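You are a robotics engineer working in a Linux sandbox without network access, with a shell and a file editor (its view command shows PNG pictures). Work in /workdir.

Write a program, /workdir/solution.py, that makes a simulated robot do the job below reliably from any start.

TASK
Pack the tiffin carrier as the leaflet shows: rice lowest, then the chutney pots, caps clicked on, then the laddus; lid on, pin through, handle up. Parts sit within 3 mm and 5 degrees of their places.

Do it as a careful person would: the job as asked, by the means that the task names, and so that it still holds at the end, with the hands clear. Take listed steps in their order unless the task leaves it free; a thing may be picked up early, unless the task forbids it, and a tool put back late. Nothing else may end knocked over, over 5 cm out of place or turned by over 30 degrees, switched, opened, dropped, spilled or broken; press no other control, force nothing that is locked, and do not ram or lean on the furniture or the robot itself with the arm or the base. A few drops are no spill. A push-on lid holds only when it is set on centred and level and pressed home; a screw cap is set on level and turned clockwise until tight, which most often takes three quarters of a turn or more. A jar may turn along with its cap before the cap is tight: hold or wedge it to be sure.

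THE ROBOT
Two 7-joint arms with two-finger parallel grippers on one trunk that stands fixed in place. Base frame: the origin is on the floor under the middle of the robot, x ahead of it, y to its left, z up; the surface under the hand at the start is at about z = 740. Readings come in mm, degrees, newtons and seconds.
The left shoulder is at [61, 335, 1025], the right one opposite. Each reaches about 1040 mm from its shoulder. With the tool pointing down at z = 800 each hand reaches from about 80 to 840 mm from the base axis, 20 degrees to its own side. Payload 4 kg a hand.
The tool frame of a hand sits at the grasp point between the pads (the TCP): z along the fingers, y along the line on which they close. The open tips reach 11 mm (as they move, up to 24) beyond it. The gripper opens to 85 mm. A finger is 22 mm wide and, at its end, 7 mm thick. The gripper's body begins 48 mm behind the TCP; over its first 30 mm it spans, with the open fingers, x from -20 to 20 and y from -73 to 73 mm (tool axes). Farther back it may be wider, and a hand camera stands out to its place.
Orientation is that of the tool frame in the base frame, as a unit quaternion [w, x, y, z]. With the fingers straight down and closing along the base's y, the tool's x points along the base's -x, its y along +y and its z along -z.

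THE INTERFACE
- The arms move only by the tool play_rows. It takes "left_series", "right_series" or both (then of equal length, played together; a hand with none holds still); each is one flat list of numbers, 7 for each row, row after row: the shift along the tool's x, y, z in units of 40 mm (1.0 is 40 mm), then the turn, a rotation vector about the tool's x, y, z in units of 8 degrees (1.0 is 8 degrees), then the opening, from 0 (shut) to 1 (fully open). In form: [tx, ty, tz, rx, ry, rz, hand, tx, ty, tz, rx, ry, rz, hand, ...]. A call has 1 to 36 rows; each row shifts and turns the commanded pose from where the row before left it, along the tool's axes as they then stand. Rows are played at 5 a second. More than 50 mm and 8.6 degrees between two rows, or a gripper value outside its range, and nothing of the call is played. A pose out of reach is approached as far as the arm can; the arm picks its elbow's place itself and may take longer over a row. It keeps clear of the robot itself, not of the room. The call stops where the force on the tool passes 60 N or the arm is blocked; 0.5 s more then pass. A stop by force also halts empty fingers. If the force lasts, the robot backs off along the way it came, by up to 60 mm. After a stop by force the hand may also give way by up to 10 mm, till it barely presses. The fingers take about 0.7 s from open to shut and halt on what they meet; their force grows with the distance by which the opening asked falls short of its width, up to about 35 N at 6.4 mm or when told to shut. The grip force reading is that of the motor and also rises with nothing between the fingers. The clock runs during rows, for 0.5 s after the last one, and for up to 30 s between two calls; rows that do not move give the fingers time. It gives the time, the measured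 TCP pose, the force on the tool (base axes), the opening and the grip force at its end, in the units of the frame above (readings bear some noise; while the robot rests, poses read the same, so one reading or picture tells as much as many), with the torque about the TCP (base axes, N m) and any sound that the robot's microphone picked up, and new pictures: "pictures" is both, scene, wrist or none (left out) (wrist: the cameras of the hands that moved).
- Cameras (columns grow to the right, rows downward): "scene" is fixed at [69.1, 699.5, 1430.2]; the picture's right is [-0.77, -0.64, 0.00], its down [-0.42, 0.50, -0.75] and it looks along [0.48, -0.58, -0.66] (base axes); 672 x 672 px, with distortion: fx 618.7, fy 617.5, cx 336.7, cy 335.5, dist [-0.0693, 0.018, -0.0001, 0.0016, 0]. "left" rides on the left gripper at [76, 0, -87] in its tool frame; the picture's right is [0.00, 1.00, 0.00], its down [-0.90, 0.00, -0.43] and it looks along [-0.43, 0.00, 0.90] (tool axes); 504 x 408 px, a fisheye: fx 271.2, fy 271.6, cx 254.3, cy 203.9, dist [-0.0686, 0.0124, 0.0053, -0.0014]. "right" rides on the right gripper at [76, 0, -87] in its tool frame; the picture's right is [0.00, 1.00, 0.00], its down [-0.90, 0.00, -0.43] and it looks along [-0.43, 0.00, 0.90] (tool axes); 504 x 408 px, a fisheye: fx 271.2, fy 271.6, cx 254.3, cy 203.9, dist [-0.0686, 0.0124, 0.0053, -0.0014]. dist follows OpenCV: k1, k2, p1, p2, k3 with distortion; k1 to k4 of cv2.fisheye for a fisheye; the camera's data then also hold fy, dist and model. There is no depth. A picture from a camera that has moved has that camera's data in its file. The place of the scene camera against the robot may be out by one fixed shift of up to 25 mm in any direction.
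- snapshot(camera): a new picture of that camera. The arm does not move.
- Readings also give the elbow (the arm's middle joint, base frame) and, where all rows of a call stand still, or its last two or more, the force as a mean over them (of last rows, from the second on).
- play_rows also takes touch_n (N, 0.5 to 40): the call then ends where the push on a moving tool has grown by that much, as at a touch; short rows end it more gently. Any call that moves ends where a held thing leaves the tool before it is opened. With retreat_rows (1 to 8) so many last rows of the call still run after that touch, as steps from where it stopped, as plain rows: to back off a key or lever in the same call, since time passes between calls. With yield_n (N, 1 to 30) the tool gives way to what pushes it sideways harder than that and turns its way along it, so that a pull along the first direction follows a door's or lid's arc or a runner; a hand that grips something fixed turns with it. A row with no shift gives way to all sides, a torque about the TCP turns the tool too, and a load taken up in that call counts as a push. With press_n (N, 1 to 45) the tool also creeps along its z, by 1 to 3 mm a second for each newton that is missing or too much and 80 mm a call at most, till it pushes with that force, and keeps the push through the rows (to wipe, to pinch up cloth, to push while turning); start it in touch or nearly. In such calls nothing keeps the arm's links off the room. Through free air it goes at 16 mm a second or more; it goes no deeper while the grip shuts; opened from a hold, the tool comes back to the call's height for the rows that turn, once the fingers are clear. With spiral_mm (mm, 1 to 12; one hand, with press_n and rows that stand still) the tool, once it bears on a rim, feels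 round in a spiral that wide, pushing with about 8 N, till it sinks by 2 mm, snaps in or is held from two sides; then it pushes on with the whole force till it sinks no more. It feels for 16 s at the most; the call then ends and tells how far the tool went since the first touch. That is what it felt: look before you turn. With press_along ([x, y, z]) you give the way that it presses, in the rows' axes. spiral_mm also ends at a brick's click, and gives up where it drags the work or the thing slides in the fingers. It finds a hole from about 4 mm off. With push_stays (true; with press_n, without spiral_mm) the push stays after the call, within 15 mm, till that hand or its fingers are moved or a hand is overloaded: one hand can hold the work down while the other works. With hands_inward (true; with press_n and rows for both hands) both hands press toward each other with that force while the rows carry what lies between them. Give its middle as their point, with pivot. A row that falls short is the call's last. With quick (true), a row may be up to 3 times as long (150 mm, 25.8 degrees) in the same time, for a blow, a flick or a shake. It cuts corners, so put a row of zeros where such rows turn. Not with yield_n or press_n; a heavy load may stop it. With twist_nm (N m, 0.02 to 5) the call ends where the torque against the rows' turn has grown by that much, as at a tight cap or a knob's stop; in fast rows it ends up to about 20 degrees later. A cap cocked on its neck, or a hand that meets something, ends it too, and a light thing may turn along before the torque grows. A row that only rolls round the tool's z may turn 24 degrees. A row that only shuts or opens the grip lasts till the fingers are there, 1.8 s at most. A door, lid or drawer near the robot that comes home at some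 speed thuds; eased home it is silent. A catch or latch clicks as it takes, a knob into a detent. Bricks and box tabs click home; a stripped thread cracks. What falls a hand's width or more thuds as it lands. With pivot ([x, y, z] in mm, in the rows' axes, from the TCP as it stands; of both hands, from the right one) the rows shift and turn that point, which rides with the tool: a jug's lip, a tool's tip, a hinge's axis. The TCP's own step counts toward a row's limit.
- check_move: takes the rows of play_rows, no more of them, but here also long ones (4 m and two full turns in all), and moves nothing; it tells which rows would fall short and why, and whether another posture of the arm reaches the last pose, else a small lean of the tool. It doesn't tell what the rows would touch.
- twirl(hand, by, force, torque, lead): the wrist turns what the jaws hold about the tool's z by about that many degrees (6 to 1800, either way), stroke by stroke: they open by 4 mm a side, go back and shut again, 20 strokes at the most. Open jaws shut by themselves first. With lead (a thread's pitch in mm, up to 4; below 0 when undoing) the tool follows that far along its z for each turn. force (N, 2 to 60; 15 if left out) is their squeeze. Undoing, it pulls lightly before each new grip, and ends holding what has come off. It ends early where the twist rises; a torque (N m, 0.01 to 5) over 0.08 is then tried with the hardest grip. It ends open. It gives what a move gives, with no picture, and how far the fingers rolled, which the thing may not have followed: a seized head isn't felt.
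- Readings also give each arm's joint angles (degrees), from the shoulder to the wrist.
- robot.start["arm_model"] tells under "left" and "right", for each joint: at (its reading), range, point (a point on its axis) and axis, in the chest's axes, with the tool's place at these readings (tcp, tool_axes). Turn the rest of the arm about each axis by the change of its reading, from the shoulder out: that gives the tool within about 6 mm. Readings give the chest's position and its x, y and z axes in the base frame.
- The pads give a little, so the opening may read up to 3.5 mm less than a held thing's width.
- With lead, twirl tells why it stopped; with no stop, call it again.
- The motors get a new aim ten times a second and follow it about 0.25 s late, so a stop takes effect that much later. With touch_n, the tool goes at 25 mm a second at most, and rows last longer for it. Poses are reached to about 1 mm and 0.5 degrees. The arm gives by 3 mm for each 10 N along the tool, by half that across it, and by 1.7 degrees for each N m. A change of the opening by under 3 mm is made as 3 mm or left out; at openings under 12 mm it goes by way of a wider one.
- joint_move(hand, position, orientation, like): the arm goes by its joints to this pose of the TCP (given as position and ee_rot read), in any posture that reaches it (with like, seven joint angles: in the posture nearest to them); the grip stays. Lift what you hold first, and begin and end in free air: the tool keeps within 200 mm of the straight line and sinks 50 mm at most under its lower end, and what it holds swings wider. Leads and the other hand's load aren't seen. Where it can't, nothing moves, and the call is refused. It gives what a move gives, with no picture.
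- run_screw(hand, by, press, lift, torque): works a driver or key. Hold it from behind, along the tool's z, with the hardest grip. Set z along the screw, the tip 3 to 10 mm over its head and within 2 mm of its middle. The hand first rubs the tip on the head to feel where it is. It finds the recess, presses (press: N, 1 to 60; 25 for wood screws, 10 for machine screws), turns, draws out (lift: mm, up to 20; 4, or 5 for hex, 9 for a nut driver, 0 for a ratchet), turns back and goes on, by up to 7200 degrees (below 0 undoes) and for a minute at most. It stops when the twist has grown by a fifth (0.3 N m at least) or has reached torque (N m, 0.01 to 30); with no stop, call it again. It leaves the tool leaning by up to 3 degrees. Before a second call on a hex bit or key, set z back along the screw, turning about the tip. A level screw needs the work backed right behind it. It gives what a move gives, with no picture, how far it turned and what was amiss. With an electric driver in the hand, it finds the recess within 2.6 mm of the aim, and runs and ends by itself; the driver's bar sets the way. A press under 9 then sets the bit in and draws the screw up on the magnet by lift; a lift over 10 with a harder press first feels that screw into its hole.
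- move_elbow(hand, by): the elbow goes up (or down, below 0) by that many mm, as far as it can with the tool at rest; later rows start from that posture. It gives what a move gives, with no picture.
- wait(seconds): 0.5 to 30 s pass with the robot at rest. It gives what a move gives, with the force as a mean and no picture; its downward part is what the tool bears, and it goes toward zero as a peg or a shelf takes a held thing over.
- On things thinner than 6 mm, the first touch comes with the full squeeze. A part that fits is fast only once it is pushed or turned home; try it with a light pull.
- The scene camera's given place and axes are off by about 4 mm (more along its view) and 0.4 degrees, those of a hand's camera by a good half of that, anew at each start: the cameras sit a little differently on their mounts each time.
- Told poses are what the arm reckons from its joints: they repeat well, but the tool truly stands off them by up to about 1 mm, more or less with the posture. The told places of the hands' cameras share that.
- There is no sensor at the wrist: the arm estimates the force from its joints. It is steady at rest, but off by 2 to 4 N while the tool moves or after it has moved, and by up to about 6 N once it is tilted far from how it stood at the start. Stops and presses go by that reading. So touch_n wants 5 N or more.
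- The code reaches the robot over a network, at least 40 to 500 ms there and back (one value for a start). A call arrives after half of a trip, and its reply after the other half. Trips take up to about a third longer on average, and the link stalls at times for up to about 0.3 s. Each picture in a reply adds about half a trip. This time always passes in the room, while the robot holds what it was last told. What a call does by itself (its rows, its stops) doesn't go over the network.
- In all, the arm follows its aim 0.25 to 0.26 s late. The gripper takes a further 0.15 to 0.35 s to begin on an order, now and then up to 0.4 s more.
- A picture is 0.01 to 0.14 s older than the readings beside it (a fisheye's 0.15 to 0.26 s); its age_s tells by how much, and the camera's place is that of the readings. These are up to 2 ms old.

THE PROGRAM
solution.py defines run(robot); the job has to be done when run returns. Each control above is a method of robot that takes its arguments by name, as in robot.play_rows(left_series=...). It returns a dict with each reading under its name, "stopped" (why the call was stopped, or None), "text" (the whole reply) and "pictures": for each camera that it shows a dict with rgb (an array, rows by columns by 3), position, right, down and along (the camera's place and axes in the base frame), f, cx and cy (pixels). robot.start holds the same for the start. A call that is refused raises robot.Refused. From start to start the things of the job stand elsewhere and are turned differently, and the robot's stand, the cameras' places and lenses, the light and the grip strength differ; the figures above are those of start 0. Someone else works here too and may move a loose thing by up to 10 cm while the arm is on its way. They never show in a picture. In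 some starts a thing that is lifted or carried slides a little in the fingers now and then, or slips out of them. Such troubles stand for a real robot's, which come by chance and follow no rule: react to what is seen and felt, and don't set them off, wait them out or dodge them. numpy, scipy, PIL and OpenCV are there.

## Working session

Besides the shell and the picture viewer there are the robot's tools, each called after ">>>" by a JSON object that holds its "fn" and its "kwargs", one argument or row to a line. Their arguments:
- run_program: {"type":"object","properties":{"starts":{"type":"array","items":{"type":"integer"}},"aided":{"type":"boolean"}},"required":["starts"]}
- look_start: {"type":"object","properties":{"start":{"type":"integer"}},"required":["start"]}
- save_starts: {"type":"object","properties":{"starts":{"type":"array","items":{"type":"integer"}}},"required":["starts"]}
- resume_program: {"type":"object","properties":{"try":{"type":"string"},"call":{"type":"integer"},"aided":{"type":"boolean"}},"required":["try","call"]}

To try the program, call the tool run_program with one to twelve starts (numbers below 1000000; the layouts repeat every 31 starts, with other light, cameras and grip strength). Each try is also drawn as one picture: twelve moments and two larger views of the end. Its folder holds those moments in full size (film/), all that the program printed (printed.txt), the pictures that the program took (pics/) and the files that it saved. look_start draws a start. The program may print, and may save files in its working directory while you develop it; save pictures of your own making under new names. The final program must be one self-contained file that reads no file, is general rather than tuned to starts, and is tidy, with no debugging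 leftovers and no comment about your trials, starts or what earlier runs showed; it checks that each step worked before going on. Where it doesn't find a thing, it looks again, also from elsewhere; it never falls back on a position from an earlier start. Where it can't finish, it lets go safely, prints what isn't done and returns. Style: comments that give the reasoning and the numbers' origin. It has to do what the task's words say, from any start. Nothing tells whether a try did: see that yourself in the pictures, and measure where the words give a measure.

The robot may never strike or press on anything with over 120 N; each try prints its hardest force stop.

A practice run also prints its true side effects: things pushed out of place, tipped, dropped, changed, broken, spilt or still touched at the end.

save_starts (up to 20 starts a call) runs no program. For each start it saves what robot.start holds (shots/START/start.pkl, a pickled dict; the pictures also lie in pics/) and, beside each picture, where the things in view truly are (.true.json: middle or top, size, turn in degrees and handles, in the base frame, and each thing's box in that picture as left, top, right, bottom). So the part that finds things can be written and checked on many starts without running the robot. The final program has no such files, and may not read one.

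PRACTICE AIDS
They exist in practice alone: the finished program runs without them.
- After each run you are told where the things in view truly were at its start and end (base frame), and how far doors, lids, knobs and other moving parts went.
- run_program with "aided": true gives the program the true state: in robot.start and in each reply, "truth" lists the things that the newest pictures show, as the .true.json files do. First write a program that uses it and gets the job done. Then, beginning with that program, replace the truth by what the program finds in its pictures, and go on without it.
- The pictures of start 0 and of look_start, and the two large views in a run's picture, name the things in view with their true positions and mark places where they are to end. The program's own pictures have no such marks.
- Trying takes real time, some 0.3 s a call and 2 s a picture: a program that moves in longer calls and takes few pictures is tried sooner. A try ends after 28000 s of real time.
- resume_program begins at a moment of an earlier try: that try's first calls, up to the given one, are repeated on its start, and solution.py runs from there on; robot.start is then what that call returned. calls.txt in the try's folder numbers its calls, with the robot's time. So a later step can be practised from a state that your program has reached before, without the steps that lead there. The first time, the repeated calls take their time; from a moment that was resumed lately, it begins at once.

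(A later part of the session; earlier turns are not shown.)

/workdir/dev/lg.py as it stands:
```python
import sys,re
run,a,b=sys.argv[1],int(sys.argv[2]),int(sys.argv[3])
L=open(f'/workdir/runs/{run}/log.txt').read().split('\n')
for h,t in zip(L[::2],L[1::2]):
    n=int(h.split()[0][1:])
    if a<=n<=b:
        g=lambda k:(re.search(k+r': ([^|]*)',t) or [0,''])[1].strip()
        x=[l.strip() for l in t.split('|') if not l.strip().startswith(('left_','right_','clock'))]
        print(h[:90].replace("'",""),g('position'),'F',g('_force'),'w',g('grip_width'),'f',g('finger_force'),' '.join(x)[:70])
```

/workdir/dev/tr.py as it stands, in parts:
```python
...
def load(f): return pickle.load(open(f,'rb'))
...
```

```bash
cd /workdir/runs/031_start15; grep -n "take pin" dev.txt; awk '/take pin/{n++} n>=2' dev.txt | cut -c1-190 | head -70
```

```text
3:#56 take pin right [ 668.9 -224.6] lean14  t=207 real=172
356:#705 take pin right [ 587.6 -412.7] lean30  t=1938 real=1674
#705 take pin right [ 587.6 -412.7] lean30  t=1938 real=1674
#707   fit pin h311 s0.38 d[-0.4 -0.   0. ] e[-0.1 -0.5 -0.2]/0.2d 
#709   fit pin h87 s0.40 d[0.2 0.7 0. ] e[ 0.1  0.1 -0.2]/0.2d 
#713   close w16.3 f24.2 off[0.7 0.  0.1]
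#714 thread pin t=1960
#716   look load e[ 0.4 -0.1  4.1]/-0.0d w16.3 slid0.0 head-1
#716   fit frame h310 s0.32 d[0.6 0.1 0. ] e[ 0.  -0.   0.5]/0.2d 
#719   look load e[0.7 0.4 4.4]/-0.1d w16.3 slid0.0 head-2
#719   tipping 0.4 F[-0.2 -0.2  0. ] pin [184.1   0.6 184. ] yaw0.0 tilt5 ftilt0
#721   look load e[-0.3  0.2  3.2]/-0.2d w16.3 slid0.0 head-1
#721   tipping 2.5 F[ 4.9 -0.6  0. ] pin [179.1   3.9 185. ] yaw1.0 tilt5 ftilt0
#723   look load e[-0.2 -0.8  2. ]/0.4d w16.3 slid0.9 head-2
#723   tipping 2.3 F[-0.4  0.4 -0.4] pin [191.1   4.7 187. ] yaw1.0 tilt5 ftilt0
#725   look load e[-0.   0.3  1.8]/0.3d w16.3 slid0.9 head-2
#725   tipping 2.8 F[ 3.7  0.1 -0.7] pin [179.1   4.9 186. ] yaw1.0 tilt5 ftilt0
#727   look load e[-1.1 -0.6  3.8]/1.1d w16.3 slid0.7 head-1
#727   tipping 1.7 F[-0.3 -0.1  0.4] pin [192.1   5.6 185. ] yaw0.0 tilt5 ftilt0
#729   look load e[-1.5 -0.8  2.4]/1.0d w16.3 slid0.7 head-1
#729   tipping 2.5 F[4.3 0.  1. ] pin [178.1   5.9 185. ] yaw0.0 tilt5 ftilt0
#731   look load e[0.9 0.5 2.2]/-0.8d w16.3 slid0.7 head-2
#731   tipping 1.4 F[-0.8  0.2 -1.2] pin [192.1   3.6 186. ] yaw2.0 tilt5 ftilt0
#733   look load e[ 1.1 -0.7  3. ]/-0.7d w16.3 slid0.7 head-2
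#733   tipping 2.4 F[3.1 0.1 1. ] pin [178.1   2.9 186. ] yaw2.0 tilt5 ftilt0
#735   look load e[ 0.5 -0.2  4. ]/-0.6d w16.3 slid0.9 head-2
#735   tipping 1.1 F[-1.  -0.9 -0.8] pin [192.1   3.6 184. ] yaw2.0 tilt5 ftilt0
#737   look load e[ 0.3 -0.3  4.7]/0.3d w16.3 slid0.9 head-2
#737   tipping 1.8 F[5.  0.1 0.4] pin [178.1   3.9 184. ] yaw1.0 tilt6 ftilt0
#739   look load e[-0.2 -0.   0.1]/0.3d w16.3 slid1.8 head-2
#739   tipping 2.5 F[-0.5 -0.2  0.1] pin [192.1   4.6 188. ] yaw1.0 tilt4 ftilt0
#741   look load e[ 0.3 -0.3  0.1]/0.3d w16.3 slid1.8 head-1
#741   tipping 2.6 F[ 0.5 -0.2 -0.6] pin [176.1   3.9 189. ] yaw1.0 tilt4 ftilt0
#743   look load e[-0.  -0.7  0.4]/0.3d w16.3 slid1.8 head-2
#743   tipping 2.5 F[-0.4 -0.1  1.1] pin [163.1   4.2 188. ] yaw1.0 tilt4 ftilt0
#745   look load e[-0.2 -0.8  0.5]/0.3d w16.3 slid1.8 head-1
#745   tipping 2.6 F[ 1.5  0.9 -0.3] pin [ 49.    2.1 189. ] yaw1.0 tilt4 ftilt0
#747   look load e[ 0.5 -0.2 -0.1]/-0.0d w16.3 slid1.8 head-1
#747   tipping 2.8 F[ 0.5 -1.2 -0.7] pin [ 29.1   1.  189. ] yaw0.0 tilt5 ftilt0
#749   look load e[0.3 0.1 0.9]/-0.1d w16.3 slid1.8 head9
#749   tipping 2.9 F[-0.1  0.3 -1.1] pin [ 21.    0.3 187. ] yaw0.0 tilt5 ftilt0
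#754   fit frame h280 s0.20 d[0. 0. 0.] e[  1.  -11.    0.5]/0.2d FAIL
#754 TROUBLE ['run', 'run', 'step', 'h'] h280 the frame is no longer where it was
#754 put_down  t=2041
#754 survey  t=2041
#786 TROUBLE ['_run_code', '<module>', 'run', 'run'] None not found: pin
#786 put_down  t=2151
#786 survey  t=2151
#818 TROUBLE ['run', 'run', 'run', 'step'] None no upright pin is to be seen
#818 put_down  t=2251
#818 survey  t=2251
#848 TROUBLE ['run', 'run', 'run', 'step'] None no upright pin is to be seen
#848 put_down  t=2356
#848 survey  t=2356
#878 TROUBLE ['run', 'run', 'run', 'step'] None no upright pin is to be seen
#878 put_down  t=2461
#878 survey  t=2461
#910 TROUBLE ['run', 'run', 'run', 'step'] None no upright pin is to be seen
#910 put_down  t=2560
#910 survey  t=2560
#940 TROUBLE ['run', 'run', 'run', 'step'] None no upright pin is to be seen
#940 put_down  t=2662
#940 survey  t=2662
#970 TROUBLE ['run', 'run', 'run', 'step'] None no upright pin is to be seen
#970 put_down  t=2762
#970 survey  t=2762
#1002 TROUBLE ['run', 'run', 'run', 'step'] None no upright pin is to be seen
#1002 put_down  t=2860
#1002 survey  t=2860
#1032 TROUBLE ['run', 'run', 'run', 'step'] None no upright pin is to be seen
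#1032 put_down  t=2963
```

```bash
cd /workdir/runs/031_start18; grep -E "^#[0-9]+ (take|TROUBLE|leave|survey|put_down|TEXT)" dev.txt | cut -c1-170 | tail -75
```

```text
#639 take lid left [546. 236.] lean0  t=1574 real=1376
#648 TEXT ['stopped in row 5 (left hand): the held thing left the tool; the commanded pose is now the measured one']
#648 TROUBLE ['take', '_t', 'take', 'rise'] h121 the left arm was stopped in row 5 (left hand): the held thing left the tool
#648 put_down  t=1591
#649 survey  t=1592
#681 take lid left [545.3 235.9] lean0  t=1676 real=1458
#690 leave lid t=1697
#700 take lid left [546. 236.] lean0  t=1723 real=1500
#709 leave lid t=1741
#719 take lid left [546. 236.] lean0  t=1767 real=1542
#728 leave lid t=1785
#738 take lid left [546. 236.] lean0  t=1811 real=1581
#747 leave lid t=1829
#757 TROUBLE ['run', 'run', 'run', 'step'] h280 the laddu can't be brought to its place
#757 put_down  t=1855
#757 survey  t=1855
#789 take lid left [546.4 236.2] lean0  t=1938 real=1679
#798 leave lid t=1959
#808 take lid left [546. 236.] lean0  t=1985 real=1725
#817 leave lid t=2003
#827 take lid left [546. 236.] lean0  t=2029 real=1767
#836 leave lid t=2048
#846 take lid left [546. 236.] lean0  t=2074 real=1807
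#855 TEXT ['heard: thud', 'stopped in row 9 (left hand): the held thing left the tool; the commanded pose is now the measured one']
#855 TROUBLE ['take', '_t', 'take', 'rise'] h215 the left arm was stopped in row 9 (left hand): the held thing left the tool
#855 put_down  t=2091
#856 survey  t=2092
#890 take lid left [548.7 230.2] lean0  t=2178 real=1886
#899 leave lid t=2199
#909 take lid left [546. 236.] lean0  t=2224 real=1927
#918 leave lid t=2242
#928 take lid left [546. 236.] lean0  t=2268 real=1962
#937 leave lid t=2287
#947 take lid left [546. 236.] lean0  t=2313 real=2003
#956 leave lid t=2331
#966 TROUBLE ['run', 'run', 'run', 'step'] h280 the laddu can't be brought to its place
#966 put_down  t=2356
#966 survey  t=2356
#998 take lid left [545.6 236.6] lean0  t=2439 real=2102
#1007 leave lid t=2460
#1017 take lid left [546. 236.] lean0  t=2486 real=2141
#1026 TEXT ['stopped in row 6 (left hand): the held thing left the tool; the commanded pose is now the measured one']
#1026 TROUBLE ['take', '_t', 'take', 'rise'] h128 the left arm was stopped in row 6 (left hand): the held thing left the tool
#1026 put_down  t=2502
#1027 survey  t=2504
#1059 take lid left [547.1 236.1] lean0  t=2587 real=2221
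#1068 leave lid t=2608
#1078 take lid left [546. 236.] lean0  t=2634 real=2259
#1087 leave lid t=2651
#1097 take lid left [546. 236.] lean0  t=2677 real=2297
#1106 leave lid t=2695
#1116 take lid left [546. 236.] lean0  t=2721 real=2337
#1125 leave lid t=2739
#1135 TROUBLE ['run', 'run', 'run', 'step'] h280 the laddu can't be brought to its place
#1135 put_down  t=2765
#1135 survey  t=2765
#1169 take lid left [546.6 236.6] lean0  t=2849 real=2438
#1178 leave lid t=2870
#1188 take lid left [546. 236.] lean0  t=2896 real=2479
#1197 leave lid t=2914
#1207 take lid left [546. 236.] lean0  t=2940 real=2518
#1216 leave lid t=2958
#1226 take lid left [546. 236.] lean0  t=2984 real=2556
#1235 leave lid t=3003
#1245 TROUBLE ['run', 'run', 'run', 'step'] h280 the laddu can't be brought to its place
#1245 put_down  t=3029
#1245 survey  t=3029
#1277 take lid left [546.4 236.3] lean0  t=3111 real=2665
#1286 leave lid t=3132
#1296 take lid left [546. 236.] lean0  t=3158 real=2708
#1305 leave lid t=3176
#1315 take lid left [546. 236.] lean0  t=3202 real=2750
#1324 TEXT ['heard: thud', 'stopped in row 10 (left hand): the held thing left the tool; the commanded pose is now the measured one']
#1324 TROUBLE ['take', '_t', 'take', 'rise'] h248 the left arm was stopped in row 10 (left hand): the held thing left the tool
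#1324 put_down  t=3219
```

```bash
cd /workdir/runs; for d in 025_* 027_* 031_*; do if grep -q "thread pin" $d/dev.txt 2>/dev/null; then echo "== $d"; awk '/thread pin/{p=1} /overview|TROUBLE/{if(p&&/TROUBLE/)print; p=0} p' $d/dev.txt | grep -E "look load|tipping|TROUBLE" | sed -E 's/^#[0-9]+ +//; s/look load //; s/ w1[0-9.]+ slid[0-9.]+//; s/tipping/ T/; s/ftilt/f/' | awk '/^e/{printf "%s",$0; n++; if(n==1)print ""; next}{print}' | head -7 | cut -c1-150; fi; done 2>&1 | head -80
```

```text
== 025_start1
e[ 0.3 -1.5 -7.1]/-0.4d raw15.8
TROUBLE the pin has slid in the fingers
== 025_start3
e[-2.8  3.1 -0.7]/0.6d raw12.9
TROUBLE the pin has slid in the fingers
e[-1.4  0.4 -5. ]/0.8d raw13.1TROUBLE the pin has slid in the fingers
e[-1.9  0.4  0.6]/0.5d raw12.8TROUBLE the pin has slid in the fingers
e[-1.1  0.5 -3.7]/0.2d raw13.0TROUBLE the pin has slid in the fingers
e[-1.3  0.4 -5.6]/-0.4d raw14.3TROUBLE the pin has slid in the fingers
e[-1.6  1.9  6.6]/0.4d raw13.7TROUBLE the pin has slid in the fingers
== 025_start6
e[0.5 0.2 1.1]/-0.0d raw0.4
e[ 0.1 -0.1  0.7]/-0.1d raw0.8 T 0.3 F[1.1 1.9 2.6] pin [185.6   1.  187. ] yaw0.0 tilt95 f0
 T 0.1 F[-1.1  1.6  1.6] pin [165.9   1.1 188. ] yaw0.0 tilt95 f0
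 T 0.3 F[-0.4  3.6  1.7] pin [154.5   1.  189. ] yaw0.0 tilt95 f0
 T 0.3 F[1.1 1.6 2.5] pin [ 38.6   1.  189. ] yaw0.0 tilt95 f0
 T 0.2 F[0.8 1.7 1.7] pin [ 19.9   0.9 188. ] yaw0.0 tilt95 f0
 T 0.2 F[1.2 2.1 1.7] pin [ 10.7   1.3 188. ] yaw0.0 tilt95 f0
== 025_start7
e[0.3 3.  0.6]/0.3d raw0.3
e[  0.1  -0.7 -14.6]/-0.6d raw16.3TROUBLE the pin has slid in the fingers
== 027_start30
e[0.2 0.5 0.4]/-0.3d head-1
e[-0.3  0.5 -0.1]/0.4d head-1 T 0.4 F[ 0.7 -0.6 -0.5] pin [184.4  -0.2 189. ] yaw-1.0 tilt95 f0
e[-0.3  0.4  0.6]/0.4d head0 T 0.4 F[-0.3 -1.  -0.1] pin [165.9  -0.7 187. ] yaw-1.0 tilt95 f0
e[0.1 0.6 0.2]/0.4d head0 T 0.4 F[-0.4 -1.2 -0.4] pin [153.6  -1.3 188. ] yaw-1.0 tilt95 f0
e[-0.2 -0.3 -0.1]/-0.3d head0 T 0.6 F[0.9 0.1 0.8] pin [ 37.7  -0.2 188. ] yaw0.0 tilt95 f0
e[ 0.3  0.6 -0.1]/-0.3d head11 T 0.6 F[ 1.  -1.3 -0.2] pin [ 19.4   0.3 189. ] yaw0.0 tilt95 f0
e[-0.3 -0.1 -0.2]/-0.3d head11 T 0.6 F[ 0.8 -0.2  0.5] pin [  8.4   1.4 189. ] yaw0.0 tilt95 f0
== 027_start8
e[-0.3  0.9  0.7]/-0.5d head0
e[ 0.4  0.9 -0.3]/-0.6d head0 T 0.6 F[-1.2 -0.  -1.9] pin [183.   -1.6 189. ] yaw0.0 tilt94 f0
e[ 0.5  0.2 -0.2]/-0.6d head0 T 0.6 F[-0.6  0.8 -1.8] pin [163.6  -2.6 189. ] yaw0.0 tilt94 f0
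e[0.2 1.1 0.4]/-0.6d head0 T 0.7 F[-0.7  0.9 -1. ] pin [152.4  -2.9 188. ] yaw0.0 tilt94 f0
e[0.1 1.1 0.8]/-0.1d head0 T 0.3 F[-0.8  1.2 -1.7] pin [ 37.3  -0.8 188. ] yaw0.0 tilt94 f0
e[0.  0.8 0.5]/-0.1d head10 T 0.4 F[-1.4  0.6 -2.1] pin [ 18.1  -0.8 188. ] yaw0.0 tilt94 f0
e[0.2 0.8 0.2]/-0.1d head10 T 0.3 F[-0.1  1.4 -2.3] pin [  7.9  -1.3 188. ] yaw0.0 tilt94 f0
== 031_start10
e[-0.7 -1.4 -0.2]/0.2d head-1
e[ 0.1 -0.8  0.3]/0.2d head-3 T 0.5 F[-0.3  1.  -0.4] pin [183.3  -1.4 188. ] yaw-1.0 tilt49 f0
e[-0.1 -1.   0.5]/0.2d head-3 T 0.3 F[-0.7  0.9  0.3] pin [165.   -2.5 188. ] yaw-1.0 tilt49 f0
e[-0.4 -1.3 -0. ]/0.2d head-3 T 0.4 F[-0.5  2.   0.5] pin [152.   -2.7 189. ] yaw-1.0 tilt49 f0
e[-0.8 -0.8  0.5]/-0.3d head-1 T 0.4 F[0.9 1.  1.1] pin [ 37.4  -0.7 188. ] yaw0.0 tilt49 f0
e[-0.9 -0.6  0.2]/-0.3d head10 T 0.4 F[0.4 2.1 0.6] pin [ 18.9   0.3 189. ] yaw0.0 tilt49 f0
e[-0.6 -0.9  0.4]/-0.3d head10 T 0.3 F[-0.7  2.1  1.3] pin [  8.    0.5 188. ] yaw0.0 tilt49 f0
== 031_start13
e[ 1.  -0.2  0.7]/0.1d head1
e[ 0.3 -0.8 -0.1]/0.8d head1 T 0.7 F[-1.5 -1.4 -2.6] pin [183.   2. 189.] yaw-1.0 tilt95 f0
e[-0.6 -0.6  0.5]/-0.2d head0 T 0.6 F[-0.6 -0.8 -0.2] pin [164.   1. 188.] yaw0.0 tilt95 f0
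e[ 0.9 -0.4  0.7]/-0.2d head0 T 0.4 F[ 1.2 -0.2 -1.2] pin [152.   1. 187.] yaw0.0 tilt95 f0
e[ 0.5 -0.3  0.6]/-0.2d head1 T 0.5 F[-0.9 -1.4 -0.7] pin [ 37.   2. 187.] yaw0.0 tilt94 f0
e[ 1.  -0.7  0.3]/-0.2d head11 T 0.6 F[-0.8 -1.4 -1.5] pin [ 18.  -0. 188.] yaw0.0 tilt94 f0
e[ 0.5 -0.8  0.4]/-0.2d head11 T 0.5 F[-0.2 -1.6 -2.5] pin [  8.   1. 188.] yaw0.0 tilt94 f0
== 031_start15
e[ 0.4 -0.1  4.1]/-0.0d head-1
e[0.7 0.4 4.4]/-0.1d head-2 T 0.4 F[-0.2 -0.2  0. ] pin [184.1   0.6 184. ] yaw0.0 tilt5 f0
e[-0.3  0.2  3.2]/-0.2d head-1 T 2.5 F[ 4.9 -0.6  0. ] pin [179.1   3.9 185. ] yaw1.0 tilt5 f0
e[-0.2 -0.8  2. ]/0.4d head-2 T 2.3 F[-0.4  0.4 -0.4] pin [191.1   4.7 187. ] yaw1.0 tilt5 f0
e[-0.   0.3  1.8]/0.3d head-2 T 2.8 F[ 3.7  0.1 -0.7] pin [179.1   4.9 186. ] yaw1.0 tilt5 f0
e[-1.1 -0.6  3.8]/1.1d head-1 T 1.7 F[-0.3 -0.1  0.4] pin [192.1   5.6 185. ] yaw0.0 tilt5 f0
e[-1.5 -0.8  2.4]/1.0d head-1 T 2.5 F[4.3 0.  1. ] pin [178.1   5.9 185. ] yaw0.0 tilt5 f0
== 031_start4
e[-2.4  1.1 -0.3]/1.0d head-5
e[-2.2  2.3 -0.1]/0.6d head-5 T 0.3 F[ 1.8  2.8 -1.7] pin [186.7   1.2 188. ] yaw0.0 tilt95 f0
e[-2.1  2.5  0.6]/0.6d head-5 T 0.4 F[ 2.2  1.2 -1.3] pin [168.1   2.7 188. ] yaw0.0 tilt95 f0
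e[-2.6  2.2 -0.3]/0.6d head-5 T 0.2 F[ 2.6  1.3 -1.5] pin [156.    1.7 188. ] yaw0.0 tilt95 f0
e[-2.7  2.3 -0.4]/0.1d head-2 T 0.3 F[ 1.3  1.7 -0.8] pin [ 41.2   2.  188. ] yaw0.0 tilt95 f0
e[-1.7  2.2 -0.9]/0.2d head9 T 0.5 F[ 2.2  1.1 -1.3] pin [ 21.2  -0.3 189. ] yaw0.0 tilt95 f0
e[-1.5  1.9 -0.3]/0.0d head9 T 0.4 F[ 1.8  2.  -0.7] pin [ 10.4  -0.6 189. ] yaw0.0 tilt95 f0
== 031_start9
e[-0.5  1.   0.6]/0.4d head0
e[0.4 0.6 1.1]/-0.3d head-1 T 0.1 F[-0.4  2.4 -0.8] pin [185.3  -2.4 187. ] yaw0.0 tilt94 f0
e[0.  0.4 0.2]/-0.2d head0 T 0.0 F[-1.9  3.4 -2.1] pin [165.7  -1.3 189. ] yaw0.0 tilt94 f0
e[0.3 1.2 0.3]/-0.3d head0 T 0.0 F[-1.9  3.4 -2.6] pin [154.   -1.7 188. ] yaw0.0 tilt94 f0
e[0.1 0.8 0.3]/-0.2d head0 T 0.0 F[-2.1  1.3 -1.7] pin [ 38.6  -1.  188. ] yaw0.0 tilt94 f0
e[ 0.1  0.7 -0.4]/-0.3d head11 T 0.2 F[-1.3  1.8 -2.6] pin [ 20.2   0.8 190. ] yaw0.0 tilt94 f0
e[-0.   0.1  0.3]/-0.2d head11 T 0.3 F[-2.4  1.8 -1.9] pin [  9.2  -0.9 188. ] yaw0.0 tilt94 f0
```

```bash
cd /workdir/runs/031_start10; head -42 dev.txt | cut -c1-170; cd ../031_start4; awk '/thread pin/{p=1} p' dev.txt | grep -vE "look load|tipping" | cut -c1-170 | head -30
```

```text
#4 put_down  t=22
#4 survey  t=22
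#51 take pin right [ 494.2 -733.8] lean3  t=155 real=133
#53   fit pin h310 s0.41 d[-0.6  0.3  0. ] e[-1.2 -0.4  1.4]/-0.1d 
#55   fit pin h92 s0.43 d[ 0.5 -0.5  0. ] e[-0.9 -1.   1.4]/-0.2d 
#58 TROUBLE ['_t', 'take', 'h', 'close'] h38 the fingers missed the pin
#60 put_down  t=177
#60 survey  t=177
#88 take pin right [ 499.8 -729.4] lean3  t=263 real=211
#90   fit pin h310 s0.39 d[-0.7  0.5  0. ] e[-1.4 -0.4  1.4]/0.5d 
#92   fit pin h93 s0.41 d[ 0.8 -0.3  0. ] e[-1.2 -1.1  1.4]/0.0d 
#95 TEXT ['stopped in row 3 (right hand): the held thing left the tool; the commanded pose is now the measured one']
#95 TROUBLE ['h', 'close', 'squeeze', 'grip'] h38 the right arm was stopped in row 3 (right hand): the held thing left the tool
#96 TROUBLE ['_t', 'take', 'h', 'close'] h38 the fingers missed the pin
#98 put_down  t=286
#98 survey  t=286
#126 take pin right [ 501.9 -728.3] lean2  t=366 real=281
#128   fit pin h310 s0.39 d[-0.3  1.7  0. ] e[-0.8  1.2  1.3]/-0.3d 
#130   fit pin h92 s0.44 d[-0.1 -0.7  0. ] e[-1.   0.5  1.3]/-0.4d 
#134   close w5.4 f35.2 off[-0.   0.   1.2]
#135 leave pin t=386
#137   look load e[-1.   0.2  0.7]/-0.1d w5.4 slid0.0 head-2
#142   look load e[-0.8  0.1  1. ]/-0.2d w5.4 slid0.0 head-2
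#144   set_down [0.6 0.4 1.1] 
#146 take frame right [ 488.2 -413.7] lean0  t=418 real=319
#148   fit frame h273 s0.48 d[-0.1 -0.1  0. ] e[-0.9  0.2  0.5]/-0.1d 
#150   fit frame h259 s0.47 d[ 0.  -0.2  0. ] e[-0.9 -0.   0.5]/1.0d 
#154   close w2.7 f32.6 off[ 1.2  0.  -0.3]
#155 leave frame t=433
#157   look load e[ 0.7 -0.2  0.6]/-0.2d tilt1 w2.7 slid0.0
#159   look load e[ 0.6 -1.  -0. ]/0.4d w2.7 slid0.0
#161   set_down [-0.6 -0.3  0.4] 
#165   fit frame h280 s0.44 d[-2.5  0.9  0. ] e[-0.5 -0.1  0.5]/-0.7d 
#165   overview cam[ -2.6   0.6 389.1] yaw-90 lean20
#165 take rice tier right [ 560.4 -253.8] lean15  t=451 real=347
#167   fit rice tier h280 s0.49 d[-0.1 -0.1  0. ] e[ 0.3 -0.9  0.5] 
#169   fit rice tier h113 s0.49 d[-0.5  1.2  0. ] e[-0.2  0.4  0.5] 
#173   close w3.7 f33.6 off[0.  0.  3.7]
#174 pack rice tier t=469
#177   look load e[ 0.   0.6 -3.5] tilt1 w3.7 slid3.1
#177   fit frame h280 s0.41 d[-0.4  0.1  0. ] e[-0.9 -0.   0.5]/-0.7d 
#181   look load e[ 0.3 -0.5 -4.2] tilt1 w3.7 slid3.1
#514 thread pin t=1175
#516   fit frame h311 s0.34 d[0.  0.3 0. ] e[-0.4  0.1  0.5]/0.2d 
#534   fit frame h280 s0.37 d[-0.2 -0.3  0. ] e[-0.6 -0.2  0.5]/0.2d 
#534   overview cam[ -3.1  -0.7 387.8] yaw-90 lean20
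#534   inspect 14 seen[ 1.2 -0. ] TRUE pin off[ 3.2 -0.1] foot-12.5 tilt108
#534   inspect 14 seen[1.2 0. ] TRUE pin off[ 3.2 -0.1] foot-12.5 tilt108
#534 raise_handle  t=1213
#536   find_handle -9.0
#536   fit frame h345 s0.36 d[-0.3 -0.1  0. ] e[-0.8 -0.3  0.5]/0.0d 
#536   overview cam[ -2.8   0.1 452.8] yaw-90 lean20
#545   find_handle 92.0
#545   fit frame h345 s0.32 d[ 0.3 -0.1  0. ] e[0.5 0.6 0.5]/0.4d 
#545   overview cam[ -2.1   0.3 453. ] yaw-90 lean20
#547 put_down  t=1251
```

```bash
cd /workdir/dev; python3 lg.py 031_start10 54 60; python3 lg.py 031_start10 92 97;  python3 lg.py 031_start10 131 134; grep -h "inspect 14" ../runs/02[57]_*/dev.txt ../runs/031_*/dev.txt | awk '!s[$0]++' | cut -c1-100; python3 - <<'EOF'
import pickle
for n in (55,57,92,130):
    try:
        D=pickle.load(open(f'/workdir/runs/031_start10/v{n:03d}.pkl','rb'))
        print(n,[t for t in D['truth'] if 'pin' in t['name']], D['ctx']['pose'])
    except Exception as e: print(n,e)
EOF
```

```text
#54 play_rows {right_series: 12} [541.2, -791.9, 832.2] F [-0.1, 0.1, 1.6] w 15.3 f 0.1 
#55 snapshot {camera: right}  F  w  f  taken
#56 play_rows {right_series: 15, touch_n: 6} [541.5, -793.9, 773.8] F [0.1, -0.6, 0.3] w 15.3 f 0.1 
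#57 snapshot {camera: right}  F  w  f  taken
#58 play_rows {right_series: 3} [542.9, -794.3, 777.5] F [0.4, -0.6, 4.4] w 0.0 f 26.4 
#59 play_rows {right_series: 3} [542.9, -794.4, 777.7] F [0.9, -0.2, 0.4] w 15.0 f 0.2 
#60 play_rows {right_series: 15} [508.5, -761.0, 1046.8] F [0.6, 0.3, 0.3] w 15.0 f 0.0 
#92 snapshot {camera: right}  F  w  f  taken
#93 play_rows {right_series: 15, touch_n: 6} [545.9, -789.5, 773.9] F [0.8, -0.3, 1.5] w 15.0 f 0.1 
#94 snapshot {camera: right}  F  w  f  taken
#95 play_rows {right_series: 3} [547.0, -790.3, 777.9] F [-0.5, -0.9, 3.4] w 0.0 f 29.3 stopped in row 3 (right hand): the held thing left the tool; the comma
#96 play_rows {right_series: 3} [547.0, -790.3, 777.9] F [-0.4, -0.9, 3.2] w 0.0 f 28.7 
#97 play_rows {right_series: 3} [547.0, -790.4, 777.9] F [-0.9, -0.9, 2.3] w 15.0 f 0.1 
#131 play_rows {right_series: 15, touch_n: 6} [547.0, -787.9, 773.9] F [-0.6, -0.5, 1.6] w 15.0 f 0.1 
#132 snapshot {camera: right}  F  w  f  taken
#133 play_rows {right_series: 3} [547.0, -788.0, 774.1] F [-0.8, -0.4, 1.6] w 5.4 f 35.2 
#134 snapshot {camera: right}  F  w  f  taken
#575   inspect 14 seen[-0.8  0. ] TRUE pin off[0. 0.] foot-12.5 tilt108
#610   inspect 14 seen[-2.  0.] TRUE pin off[-1.1 -0.8] foot-12.5 tilt108
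#621   inspect 14 seen[-0.3  0. ] TRUE pin off[ 1.  -0.2] foot-12.5 tilt108
#678   inspect 14 seen[-2.  0.] TRUE pin off[-0.3 -1.4] foot-12.5 tilt72
#689   inspect 14 seen[-0.  0.] TRUE pin off[ 1.4 -0.3] foot-12.5 tilt72
#611   inspect 14 seen[-2. -0.] TRUE pin off[-2.  0.] foot-12.5 tilt108
#622   inspect 14 seen[-0.3 -0. ] TRUE pin off[0. 1.] foot-12.5 tilt108
#534   inspect 14 seen[ 1.2 -0. ] TRUE pin off[ 3.2 -0.1] foot-12.5 tilt108
#534   inspect 14 seen[1.2 0. ] TRUE pin off[ 3.2 -0.1] foot-12.5 tilt108
#608   inspect 14 seen[-0.2  0. ] TRUE pin off[0. 0.] foot-12.5 tilt108
55 [{'name': 'locking pin', 'centre': [552.0, -804.0, 750.0], 'size': [208.0, 17.0, 17.0], 'yaw': 129.0, 'tilt': 6, 'foot_top_z': [733.0, 767.0]}] (array([ 493.53302801, -733.48993043,  758.82564081]), array([[ 6.26340079e-01,  7.77908276e-01,  5.05649944e-02],
       [-7.75298216e-01,  6.28377476e-01, -6.36743554e-02],
       [-8.13067116e-02,  6.78850850e-04,  9.96688897e-01]]))
57 [{'name': 'locking pin', 'centre': [552.0, -804.0, 750.0], 'size': [208.0, 17.0, 17.0], 'yaw': 129.0, 'tilt': 6, 'foot_top_z': [733.0, 767.0]}] (array([ 493.98865301, -733.94555543,  758.82564081]), array([[ 6.24138693e-01,  7.79687324e-01,  5.03842006e-02],
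       [-7.77071496e-01,  6.26168680e-01, -6.38175095e-02],
       [-8.13067116e-02,  6.78850850e-04,  9.96688897e-01]]))
92 [{'name': 'locking pin', 'centre': [556.0, -801.0, 750.0], 'size': [208.0, 17.0, 17.0], 'yaw': 127.0, 'tilt': 50, 'foot_top_z': [731.0, 770.0]}] (array([ 499.06837379, -728.95610525,  758.30878389]), array([[ 6.06857673e-01,  7.93502581e-01,  4.55787181e-02],
       [-7.91250383e-01,  6.08566856e-01, -5.97428874e-02],
       [-7.51438325e-02,  1.91251485e-04,  9.97172687e-01]]))
130 [{'name': 'locking pin', 'centre': [557.0, -801.0, 750.0], 'size': [208.0, 17.0, 17.0], 'yaw': 127.0, 'tilt': 50, 'foot_top_z': [731.0, 770.0]}] (array([ 501.65308577, -726.56530238,  757.64529747]), array([[ 5.95634288e-01,  8.02145207e-01,  4.22239579e-02],
       [-8.00221086e-01,  5.97128596e-01, -5.55306594e-02],
       [-6.97567850e-02, -7.12536649e-04,  9.97563774e-01]]))
```

View /workdir/start0/pics/000_scene.png

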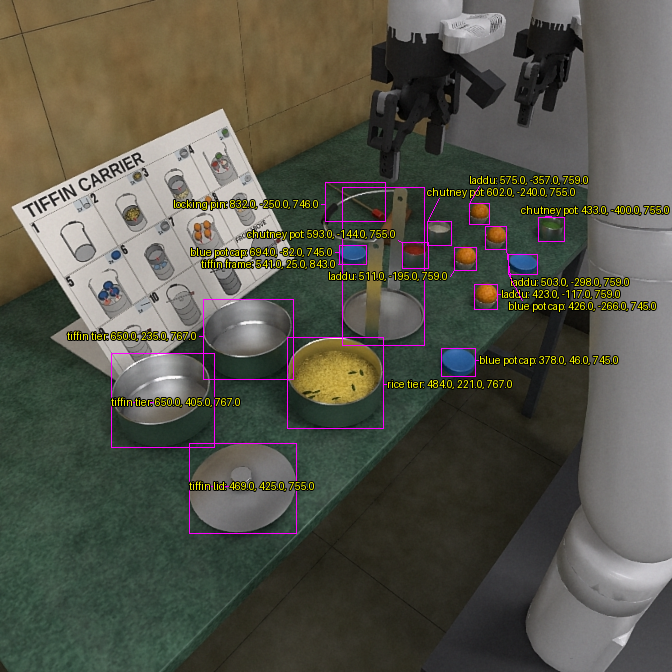

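```bash
cd /workdir; ls dev/*.png | head -80 | xargs -n1 basename | tr '\n' ' '; echo; ls runs | head -30 | tr '\n' ' '; grep -il leaflet dev/e*.py
```

```text
003_start5 004_start0 005_start0 006_start0 007_start0 008_start0 009_start0 009_start25 009_start4 010_start1 011_start1 012_start1 013_start1 014_start1 015_start1 016_start1 017_start1 018_start1 019_start1 020_start10 020_start11 020_start13 020_start17 020_start2 020_start22 021_start19 021_start9 022_start0 022_start25 022_start26 ls: cannot access 'dev/*.png': No such file or directory
basename: missing operand
Try 'basename --help' for more information.
```

```bash
cd /workdir; ls; ls -d runs/00* ; for r in runs/003_start5 runs/004_start0 runs/005_start0 runs/006_start0; do echo $r $(ls $r/pics | grep -c png); done; ls /tmp/*.png 2>/dev/null | xargs -n1 basename | tr '\n' ' ' | cut -c1-1500; head -30 dev/e1.py
```

```text
dev
pics
runs
shots
solution.py
start0
v
runs/003_start5
runs/004_start0
runs/005_start0
runs/006_start0
runs/007_start0
runs/008_start0
runs/009_start0
runs/009_start25
runs/009_start4
runs/003_start5 3
runs/004_start0 7
runs/005_start0 10
runs/006_start0 10
def run(robot):
    b=Bot(robot); print(robot.start.keys())
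    b.go('right',[([350,-450,1100],down(0))])
    r=b.go('left',[([480,200,1100],down(60))]); print(r['text'])
    r=b.go('left',[([480,200,1100],down(120)),([520,200,1100],down(180))]); print(r['left_joint angles'])
    for i,(cp,t) in enumerate([([620,180,1040],[845,180,880]),([660,60,1000],[850,60,890]),([660,300,1000],[845,300,890])]):
        p,R=lookpose(np.array(cp,float),np.array(t)-[0,0,40],[0,0,-1]); print(p)
        r=b.go('left',[(p,R)],still=2); print(r['left_joint angles']); b.snap('left',f'leaf{i}')
    b.snap('scene','sc')basename: missing operand
Try 'basename --help' for more information.
```

```bash
cd /workdir; ls v | tr '\n' ' ' | cut -c1-1200; echo; ls pics | head; ls runs/003_start5/pics runs/003_start5/*.png runs/004_start0/pics runs/004_start0/*.png | tr '\n' ' '; cat dev/e2.py dev/e3.py | head -40
```

```text
a.png b.png c.png 

runs/004_start0/film.png  runs/003_start5/pics: 000_left.json 000_left.png 000_right.json 000_right.png 000_scene.json 000_scene.png  runs/004_start0/pics: 000_left.json 000_left.png 000_right.json 000_right.png 000_scene.json 000_scene.png 006_left.json 006_left.png 009_left.json 009_left.png 011_left.json 011_left.png 012_scene.json 012_scene.png TRc=[921,10,1007];TLc=[888,426,1008];BRc=[775,-2,746]
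def run(robot):
    b=Bot(robot)
    b.go('right',[([350,-450,1100],down(0))])
    r=b.go('left',[([480,200,1100],down(60)),([480,200,1100],down(120)),([620,200,1100],down(180))])
    TR=np.array(TRc);TL=np.array(TLc);BR=np.array(BRc)
    ex=TR-TL; ey=BR-TR; n=unit(np.cross(ex,ey)); n*=np.sign(n[0]); print(n)
    # tool tilted 35 deg from down, camera on top
    R=Rot.from_euler('y',-38,degrees=True).as_matrix()@down(180)
    for name,(u,v) in dict(c4=(.86,.27),c4b=(.82,.30),c7=(.62,.55),c7b=(.58,.58),c5=(.14,.55),c9=(.14,.76),cf=(.86,.76)).items():
        c=TL+u*ex+v*ey
        cp=c-n*78+unit(-ey)*42
        p=cp-R@CAMP; print(name,p,'tip gap',(c-(p+R[:,2]*11))@n)
        r=b.go('left',[(b.pose('left')[0]-n*15,R),(p-n*15,R),(p,R)],still=3); print(r['left_joint angles'],r['left_elbow']); b.snap('left',name)
def run(robot):
    b=Bot(robot)
    rx=lambda a:Rot.from_euler('x',a,degrees=True).as_matrix()
    b.go('left',[([450,330,1150],down(0))])
    P=np.array([420,-120,1030.]); z=unit([0,.7,-.7]); a=unit([0,-.7,-.7])
    b.go('right',[(P+[0,0,40],down(0)),(P,rx(45)@down(0))],still=2)
    c=P-z*70
    p,R=lookpose(c-a*270,c+[0,0,0],[1,0,0])
    r=b.go('left',[(p,R)],still=3); print(r['left_joint angles'])
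    def shot(n):
        pic=b.snap('left'); pic['hand']=b.pose('right'); pic['w']=b.last['right_grip_width']; pickle.dump(pic,open(n+'.pkl','wb'))
    shot('side')
    b.go('right',[(P,rx(45)@down(90))],still=3); shot('f85')
    for g in (0.7,0.55,0.2,0):
        b.go('right',[],g=g,still=6); shot('f%d'%(g*85)); print(b.last['right_grip_width'])
    b.go('right',[(P,rx(45)@down(180)),(P,rx(45)@down(270))],g=0.6,still=3); shot('back')ls: cannot access 'runs/003_start5/*.png': No such file or directory
```

```bash
cd /workdir; ls runs/005_start0/pics/*left.png; python3 - <<'EOF'
import cv2,glob,numpy as np
fs=sorted(glob.glob('runs/005_start0/pics/*left.png'))[-2:]
ims=[cv2.resize(cv2.imread(f),None,fx=1.6,fy=1.6,interpolation=cv2.INTER_CUBIC) for f in fs]
cv2.imwrite('v/a.png',np.hstack(ims))
EOF
```

```text
runs/005_start0/pics/000_left.png
runs/005_start0/pics/005_left.png
runs/005_start0/pics/008_left.png
runs/005_start0/pics/010_left.png
runs/005_start0/pics/012_left.png
runs/005_start0/pics/015_left.png
runs/005_start0/pics/017_left.png
runs/005_start0/pics/020_left.png
```

View /workdir/v/a.png

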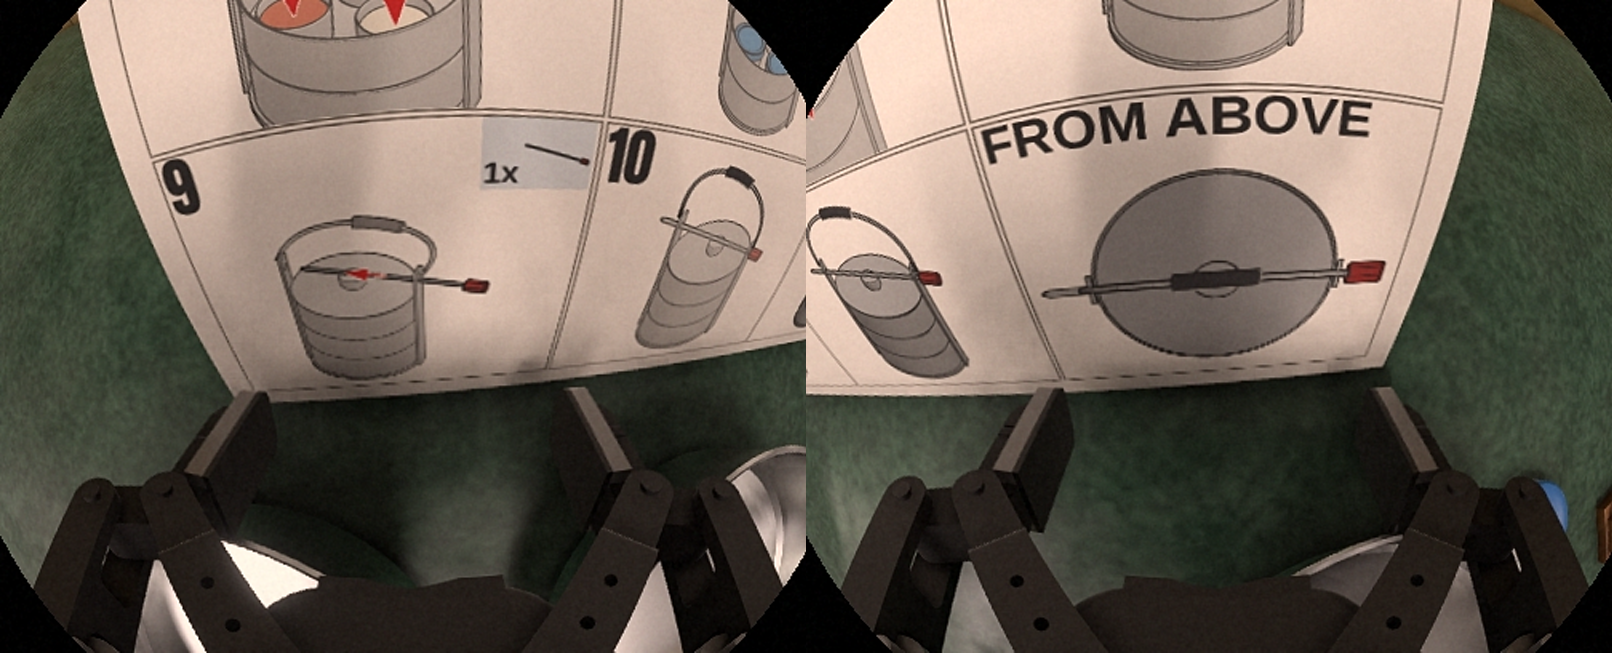

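```bash
cd /workdir; python3 - <<'EOF'
import cv2,json,numpy as np
im=cv2.imread('runs/005_start0/pics/020_left.png'); J=json.load(open('runs/005_start0/pics/020_left.json'))
print({k:J[k] for k in J if k in('position','f','fy','cx','cy','dist')})
TR=np.array([921,10,1007.]);TL=np.array([888,426,1008.]);BR=np.array([775,-2,746.])
ex=TR-TL; ey=BR-TR; ex/=np.linalg.norm(ex); ey-=ex*(ey@ex); ey/=np.linalg.norm(ey)
c=TL+.86*(TR-TL)+.80*(BR-TR)
s=0.07
u,v=np.meshgrid((np.arange(1400)-760)*s,(np.arange(1000)-420)*s)
P=c+u[...,None]*ex+v[...,None]*ey-np.array(J['position'])
R=np.array([J['right'],J['down'],J['along']]); q=P@R.T
r=np.hypot(q[...,0],q[...,1]); t=np.arctan2(r,q[...,2]); k=J['dist']; td=t*(1+k[0]*t**2+k[1]*t**4+k[2]*t**6+k[3]*t**8)
px=q[...,0]/r*td*J['f']+J['cx']; py=q[...,1]/r*td*J['fy']+J['cy']
o=cv2.remap(im,px.astype('f4'),py.astype('f4'),cv2.INTER_CUBIC)
cv2.imwrite('v/a.png',o)
EOF
```

```text
{'position': [759.8, 61.6, 888.4], 'f': 271.2, 'cx': 254.3, 'cy': 203.9, 'fy': 271.6, 'dist': [-0.0686, 0.0124, 0.0053, -0.0014]}
```

View /workdir/v/a.png

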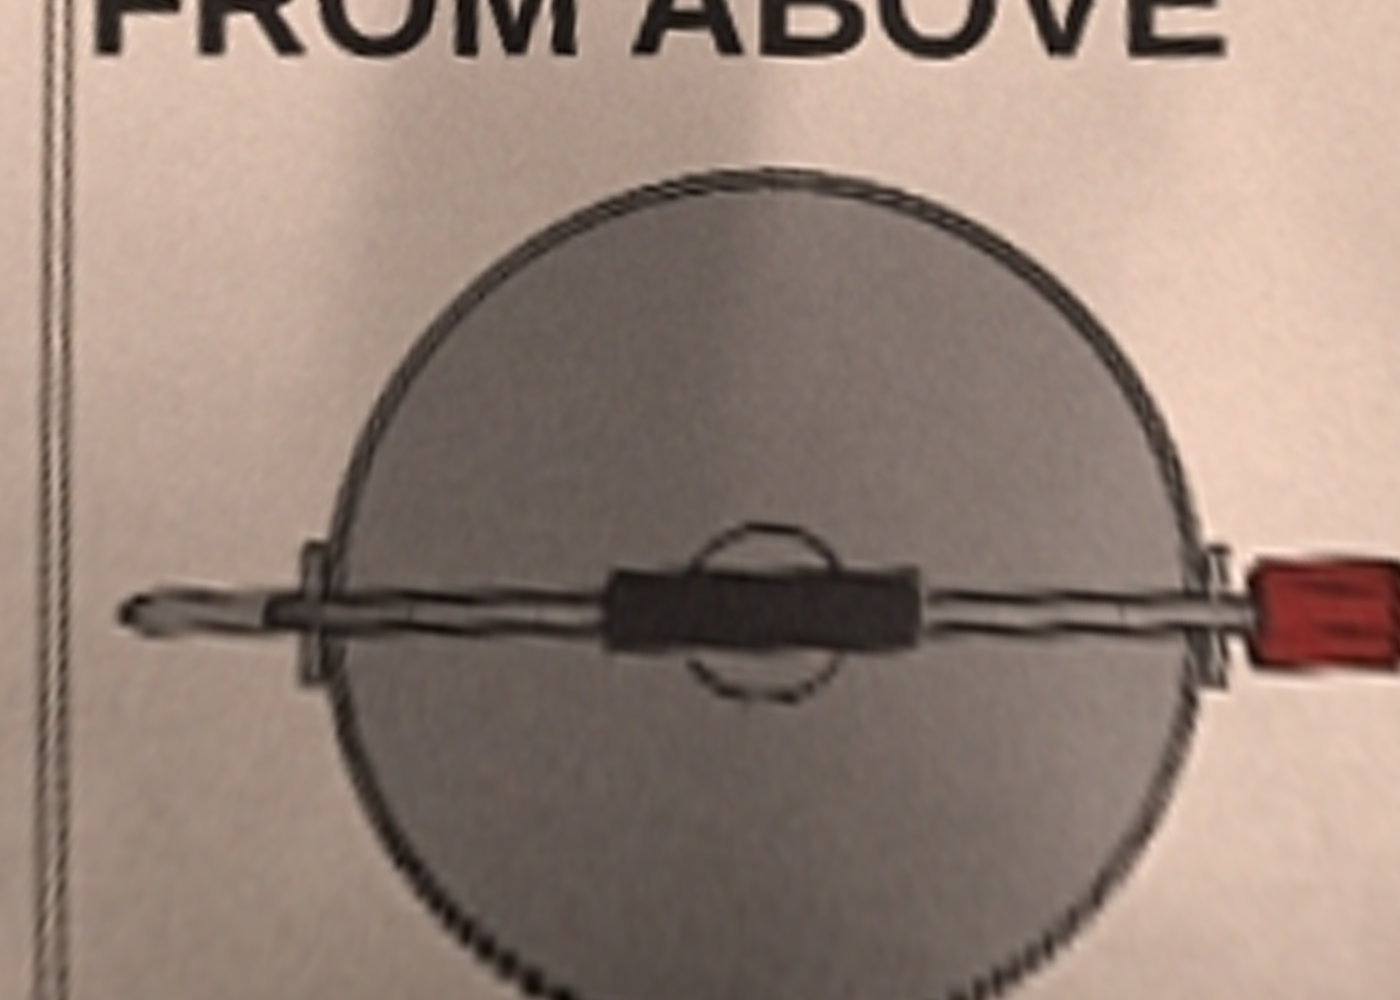

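```bash
cd /workdir/runs/031_start13; grep -E "fit frame|inspect (0|1|8|13) |nudge|take (rice|tier|lid)" dev.txt | awk '!s[$0]++' | cut -c1-120 | sed -n '1,26p;60,90p'
```

```text
#76 take rice tier right [440.7 137.6] lean0  t=245 real=194
#89   fit frame h279 s0.44 d[0.5 0.7 0. ] e[0.9 1.2 0.5]/-0.3d 
#100   fit frame h280 s0.42 d[ 0.1 -0.6  0. ] e[1.  0.5 0.5]/-0.6d 
#100   inspect 0 seen[-1.2  0.4] TRUE rice tier off[-1.  1.] foot0.4 tilt0
#100 take tier right [632.7 145.4] lean0  t=308 real=243
#111   fit frame h280 s0.35 d[-0.  1.  0.] e[0.9 1.6 0.5]/-0.6d 
#121   fit frame h280 s0.39 d[ 0.5 -1.3  0. ] e[1.4 0.3 0.5]/-0.3d 
#121   inspect 1 seen[-2.6 -0.5] TRUE tier off[-3.  0.] foot0.4 tilt0
#121 nudge tier t=359
#132   fit frame h280 s0.38 d[-0.4 -0.1  0. ] e[1.  0.2 0.5]/-0.1d 
#132   inspect 1 seen[-1.4  0.2] TRUE tier off[-2.  1.] foot0.4 tilt0
#144   fit frame h281 s0.33 d[-0.2  0.2  0. ] e[0.9 0.4 0.5]/-0.1d 
#154   fit frame h280 s0.38 d[-0.1 -0.2  0. ] e[0.8 0.2 0.5]/-0.2d 
#214   fit frame h280 s0.33 d[0.5 0.8 0. ] e[0.7 1.2 0.5]/0.2d 
#224   fit frame h280 s0.40 d[ 0.3 -1.1  0. ] e[1.  0.1 0.5]/-0.5d 
#236   fit frame h280 s0.40 d[-0.5  0.9  0. ] e[0.5 1.1 0.5]/-0.5d 
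#246   fit frame h280 s0.40 d[ 0.6 -0.9  0. ] e[1.1 0.2 0.5]/-0.4d 
#258   fit frame h280 s0.37 d[-0.3  0.2  0. ] e[0.8 0.4 0.5]/-0.4d 
#277   fit frame h281 s0.40 d[0.8 0.3 0. ] e[1.6 0.6 0.5]/-0.4d 
#277 nudge red pot t=785
#288   fit frame h280 s0.41 d[-0.3 -0.1  0. ] e[1.3 0.5 0.5]/-0.4d 
#288 nudge cap t=819
#299   fit frame h280 s0.41 d[ 0.1 -0.1  0. ] e[1.4 0.4 0.5]/-0.5d 
#312   fit frame h280 s0.36 d[-0.   0.8  0. ] e[1.3 1.2 0.5]/-0.5d 
#330   fit frame h280 s0.40 d[ 0.2 -0.6  0. ] e[1.5 0.6 0.5]/-0.2d 
#330 nudge cap t=930
#624   fit frame h345 s0.37 d[-0.2  0.2  0. ] e[1.1 0.5 0.5]/-0.0d 
#633   fit frame h345 s0.26 d[1.  2.4 0. ] e[4.1 0.9 0.5]/2.4d 
```

```bash
cd /workdir/dev; cat st1.py st2.py; python3 st2.py 031 2>&1 | head -20;  python3 st1.py 031 2>&1 | head -30
```

```text
import sys,re,glob,numpy as np,collections
S=collections.defaultdict(list)
for f in sum((glob.glob(f'/workdir/runs/{r}_start*/dev.txt') for r in sys.argv[1:]),[]):
    k=None
    for l in open(f):
        if re.match(r'#\d+ take',l): k=0
        m=re.match(r'#\d+\s+fit (.*) h(\d+) s([\d.]+) d\[(.*?)\] e\[(.*?)\]',l)
        if m and k is not None and k<3 and 'FAIL' not in l:
            e=np.array(m[5].split(),float); S[m[1].split()[-1],k].append((np.hypot(*e[:2]),float(m[3]))); k+=1
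        if 'close' in l: k=None
for key in sorted(S):
    a=np.array(S[key]); print(key,len(a),'err med %.1f p90 %.1f max %.1f'%(np.median(a[:,0]),np.percentile(a[:,0],90),a[:,0].max()),'s min %.2f med %.2f'%(a[:,1].min(),np.median(a[:,1])))
import sys,re,glob,numpy as np,collections
np.set_printoptions(precision=1,suppress=True,linewidth=200)
S=collections.defaultdict(list)
SL={'green pot':90,'red pot':210,'white pot':330}
for f in sum((sorted(glob.glob(f'/workdir/runs/{r}_start*/dev.txt')) for r in sys.argv[1:]),[]):
    cnt=collections.Counter(); nud=False
    for l in open(f):
        if ' nudge ' in l: nud=True
        if re.match(r'#\d+ take',l): nud=False
        m=re.search(r'inspect seen\[(.*?)\] TRUE (.*) off\[(.*?)\]',l)
        if m:
            seen,name,true=np.array(m[1].split(),float),m[2],np.array(m[3].split(),float)
            if not nud: cnt[name]+=1
            slot=SL.get(name) or {'cap':(90,210,330,0,0,0)[cnt[name]-1],'laddu':(45,135,225,315,0,0)[cnt[name]-1]}.get(name,0) if name in SL or name in('cap','laddu') else 0
            a=np.radians(slot); R=np.array([[np.cos(a),np.sin(a)],[-np.sin(a),np.cos(a)]])
            S[name.split()[-1],slot,nud].append([*R@true,*R@(seen-true)])
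for k in sorted(S):
    a=np.array(S[k]); print(k,len(a),'true(rad,tan)',a[:,:2].mean(0),'+-',a[:,:2].std(0),' seen-true',a[:,2:].mean(0),'+-',a[:,2:].std(0))
('cap', 0) 20 err med 0.8 p90 1.2 max 1.4 s min 0.64 med 0.68
('cap', 1) 20 err med 0.7 p90 1.1 max 1.3 s min 0.66 med 0.72
('frame', 0) 4 err med 0.4 p90 0.8 max 0.9 s min 0.37 med 0.41
('frame', 1) 4 err med 0.8 p90 1.0 max 1.1 s min 0.38 med 0.41
('laddu', 0) 25 err med 1.1 p90 1.6 max 2.1 s min 0.64 med 0.67
('laddu', 1) 25 err med 0.8 p90 1.5 max 2.0 s min 0.59 med 0.64
('lid', 0) 38 err med 1.1 p90 1.5 max 1.7 s min 0.44 med 0.48
('lid', 1) 38 err med 0.7 p90 0.9 max 1.2 s min 0.44 med 0.49
('pin', 0) 12 err med 1.1 p90 1.5 max 2.8 s min 0.36 med 0.41
('pin', 1) 12 err med 1.2 p90 1.6 max 2.6 s min 0.36 med 0.41
('pot', 0) 22 err med 1.2 p90 1.8 max 2.3 s min 0.46 med 0.62
('pot', 1) 22 err med 1.0 p90 1.6 max 2.0 s min 0.44 med 0.58
('tier', 0) 20 err med 1.0 p90 1.7 max 1.9 s min 0.35 med 0.48
('tier', 1) 20 err med 1.4 p90 2.4 max 2.8 s min 0.37 med 0.46
```

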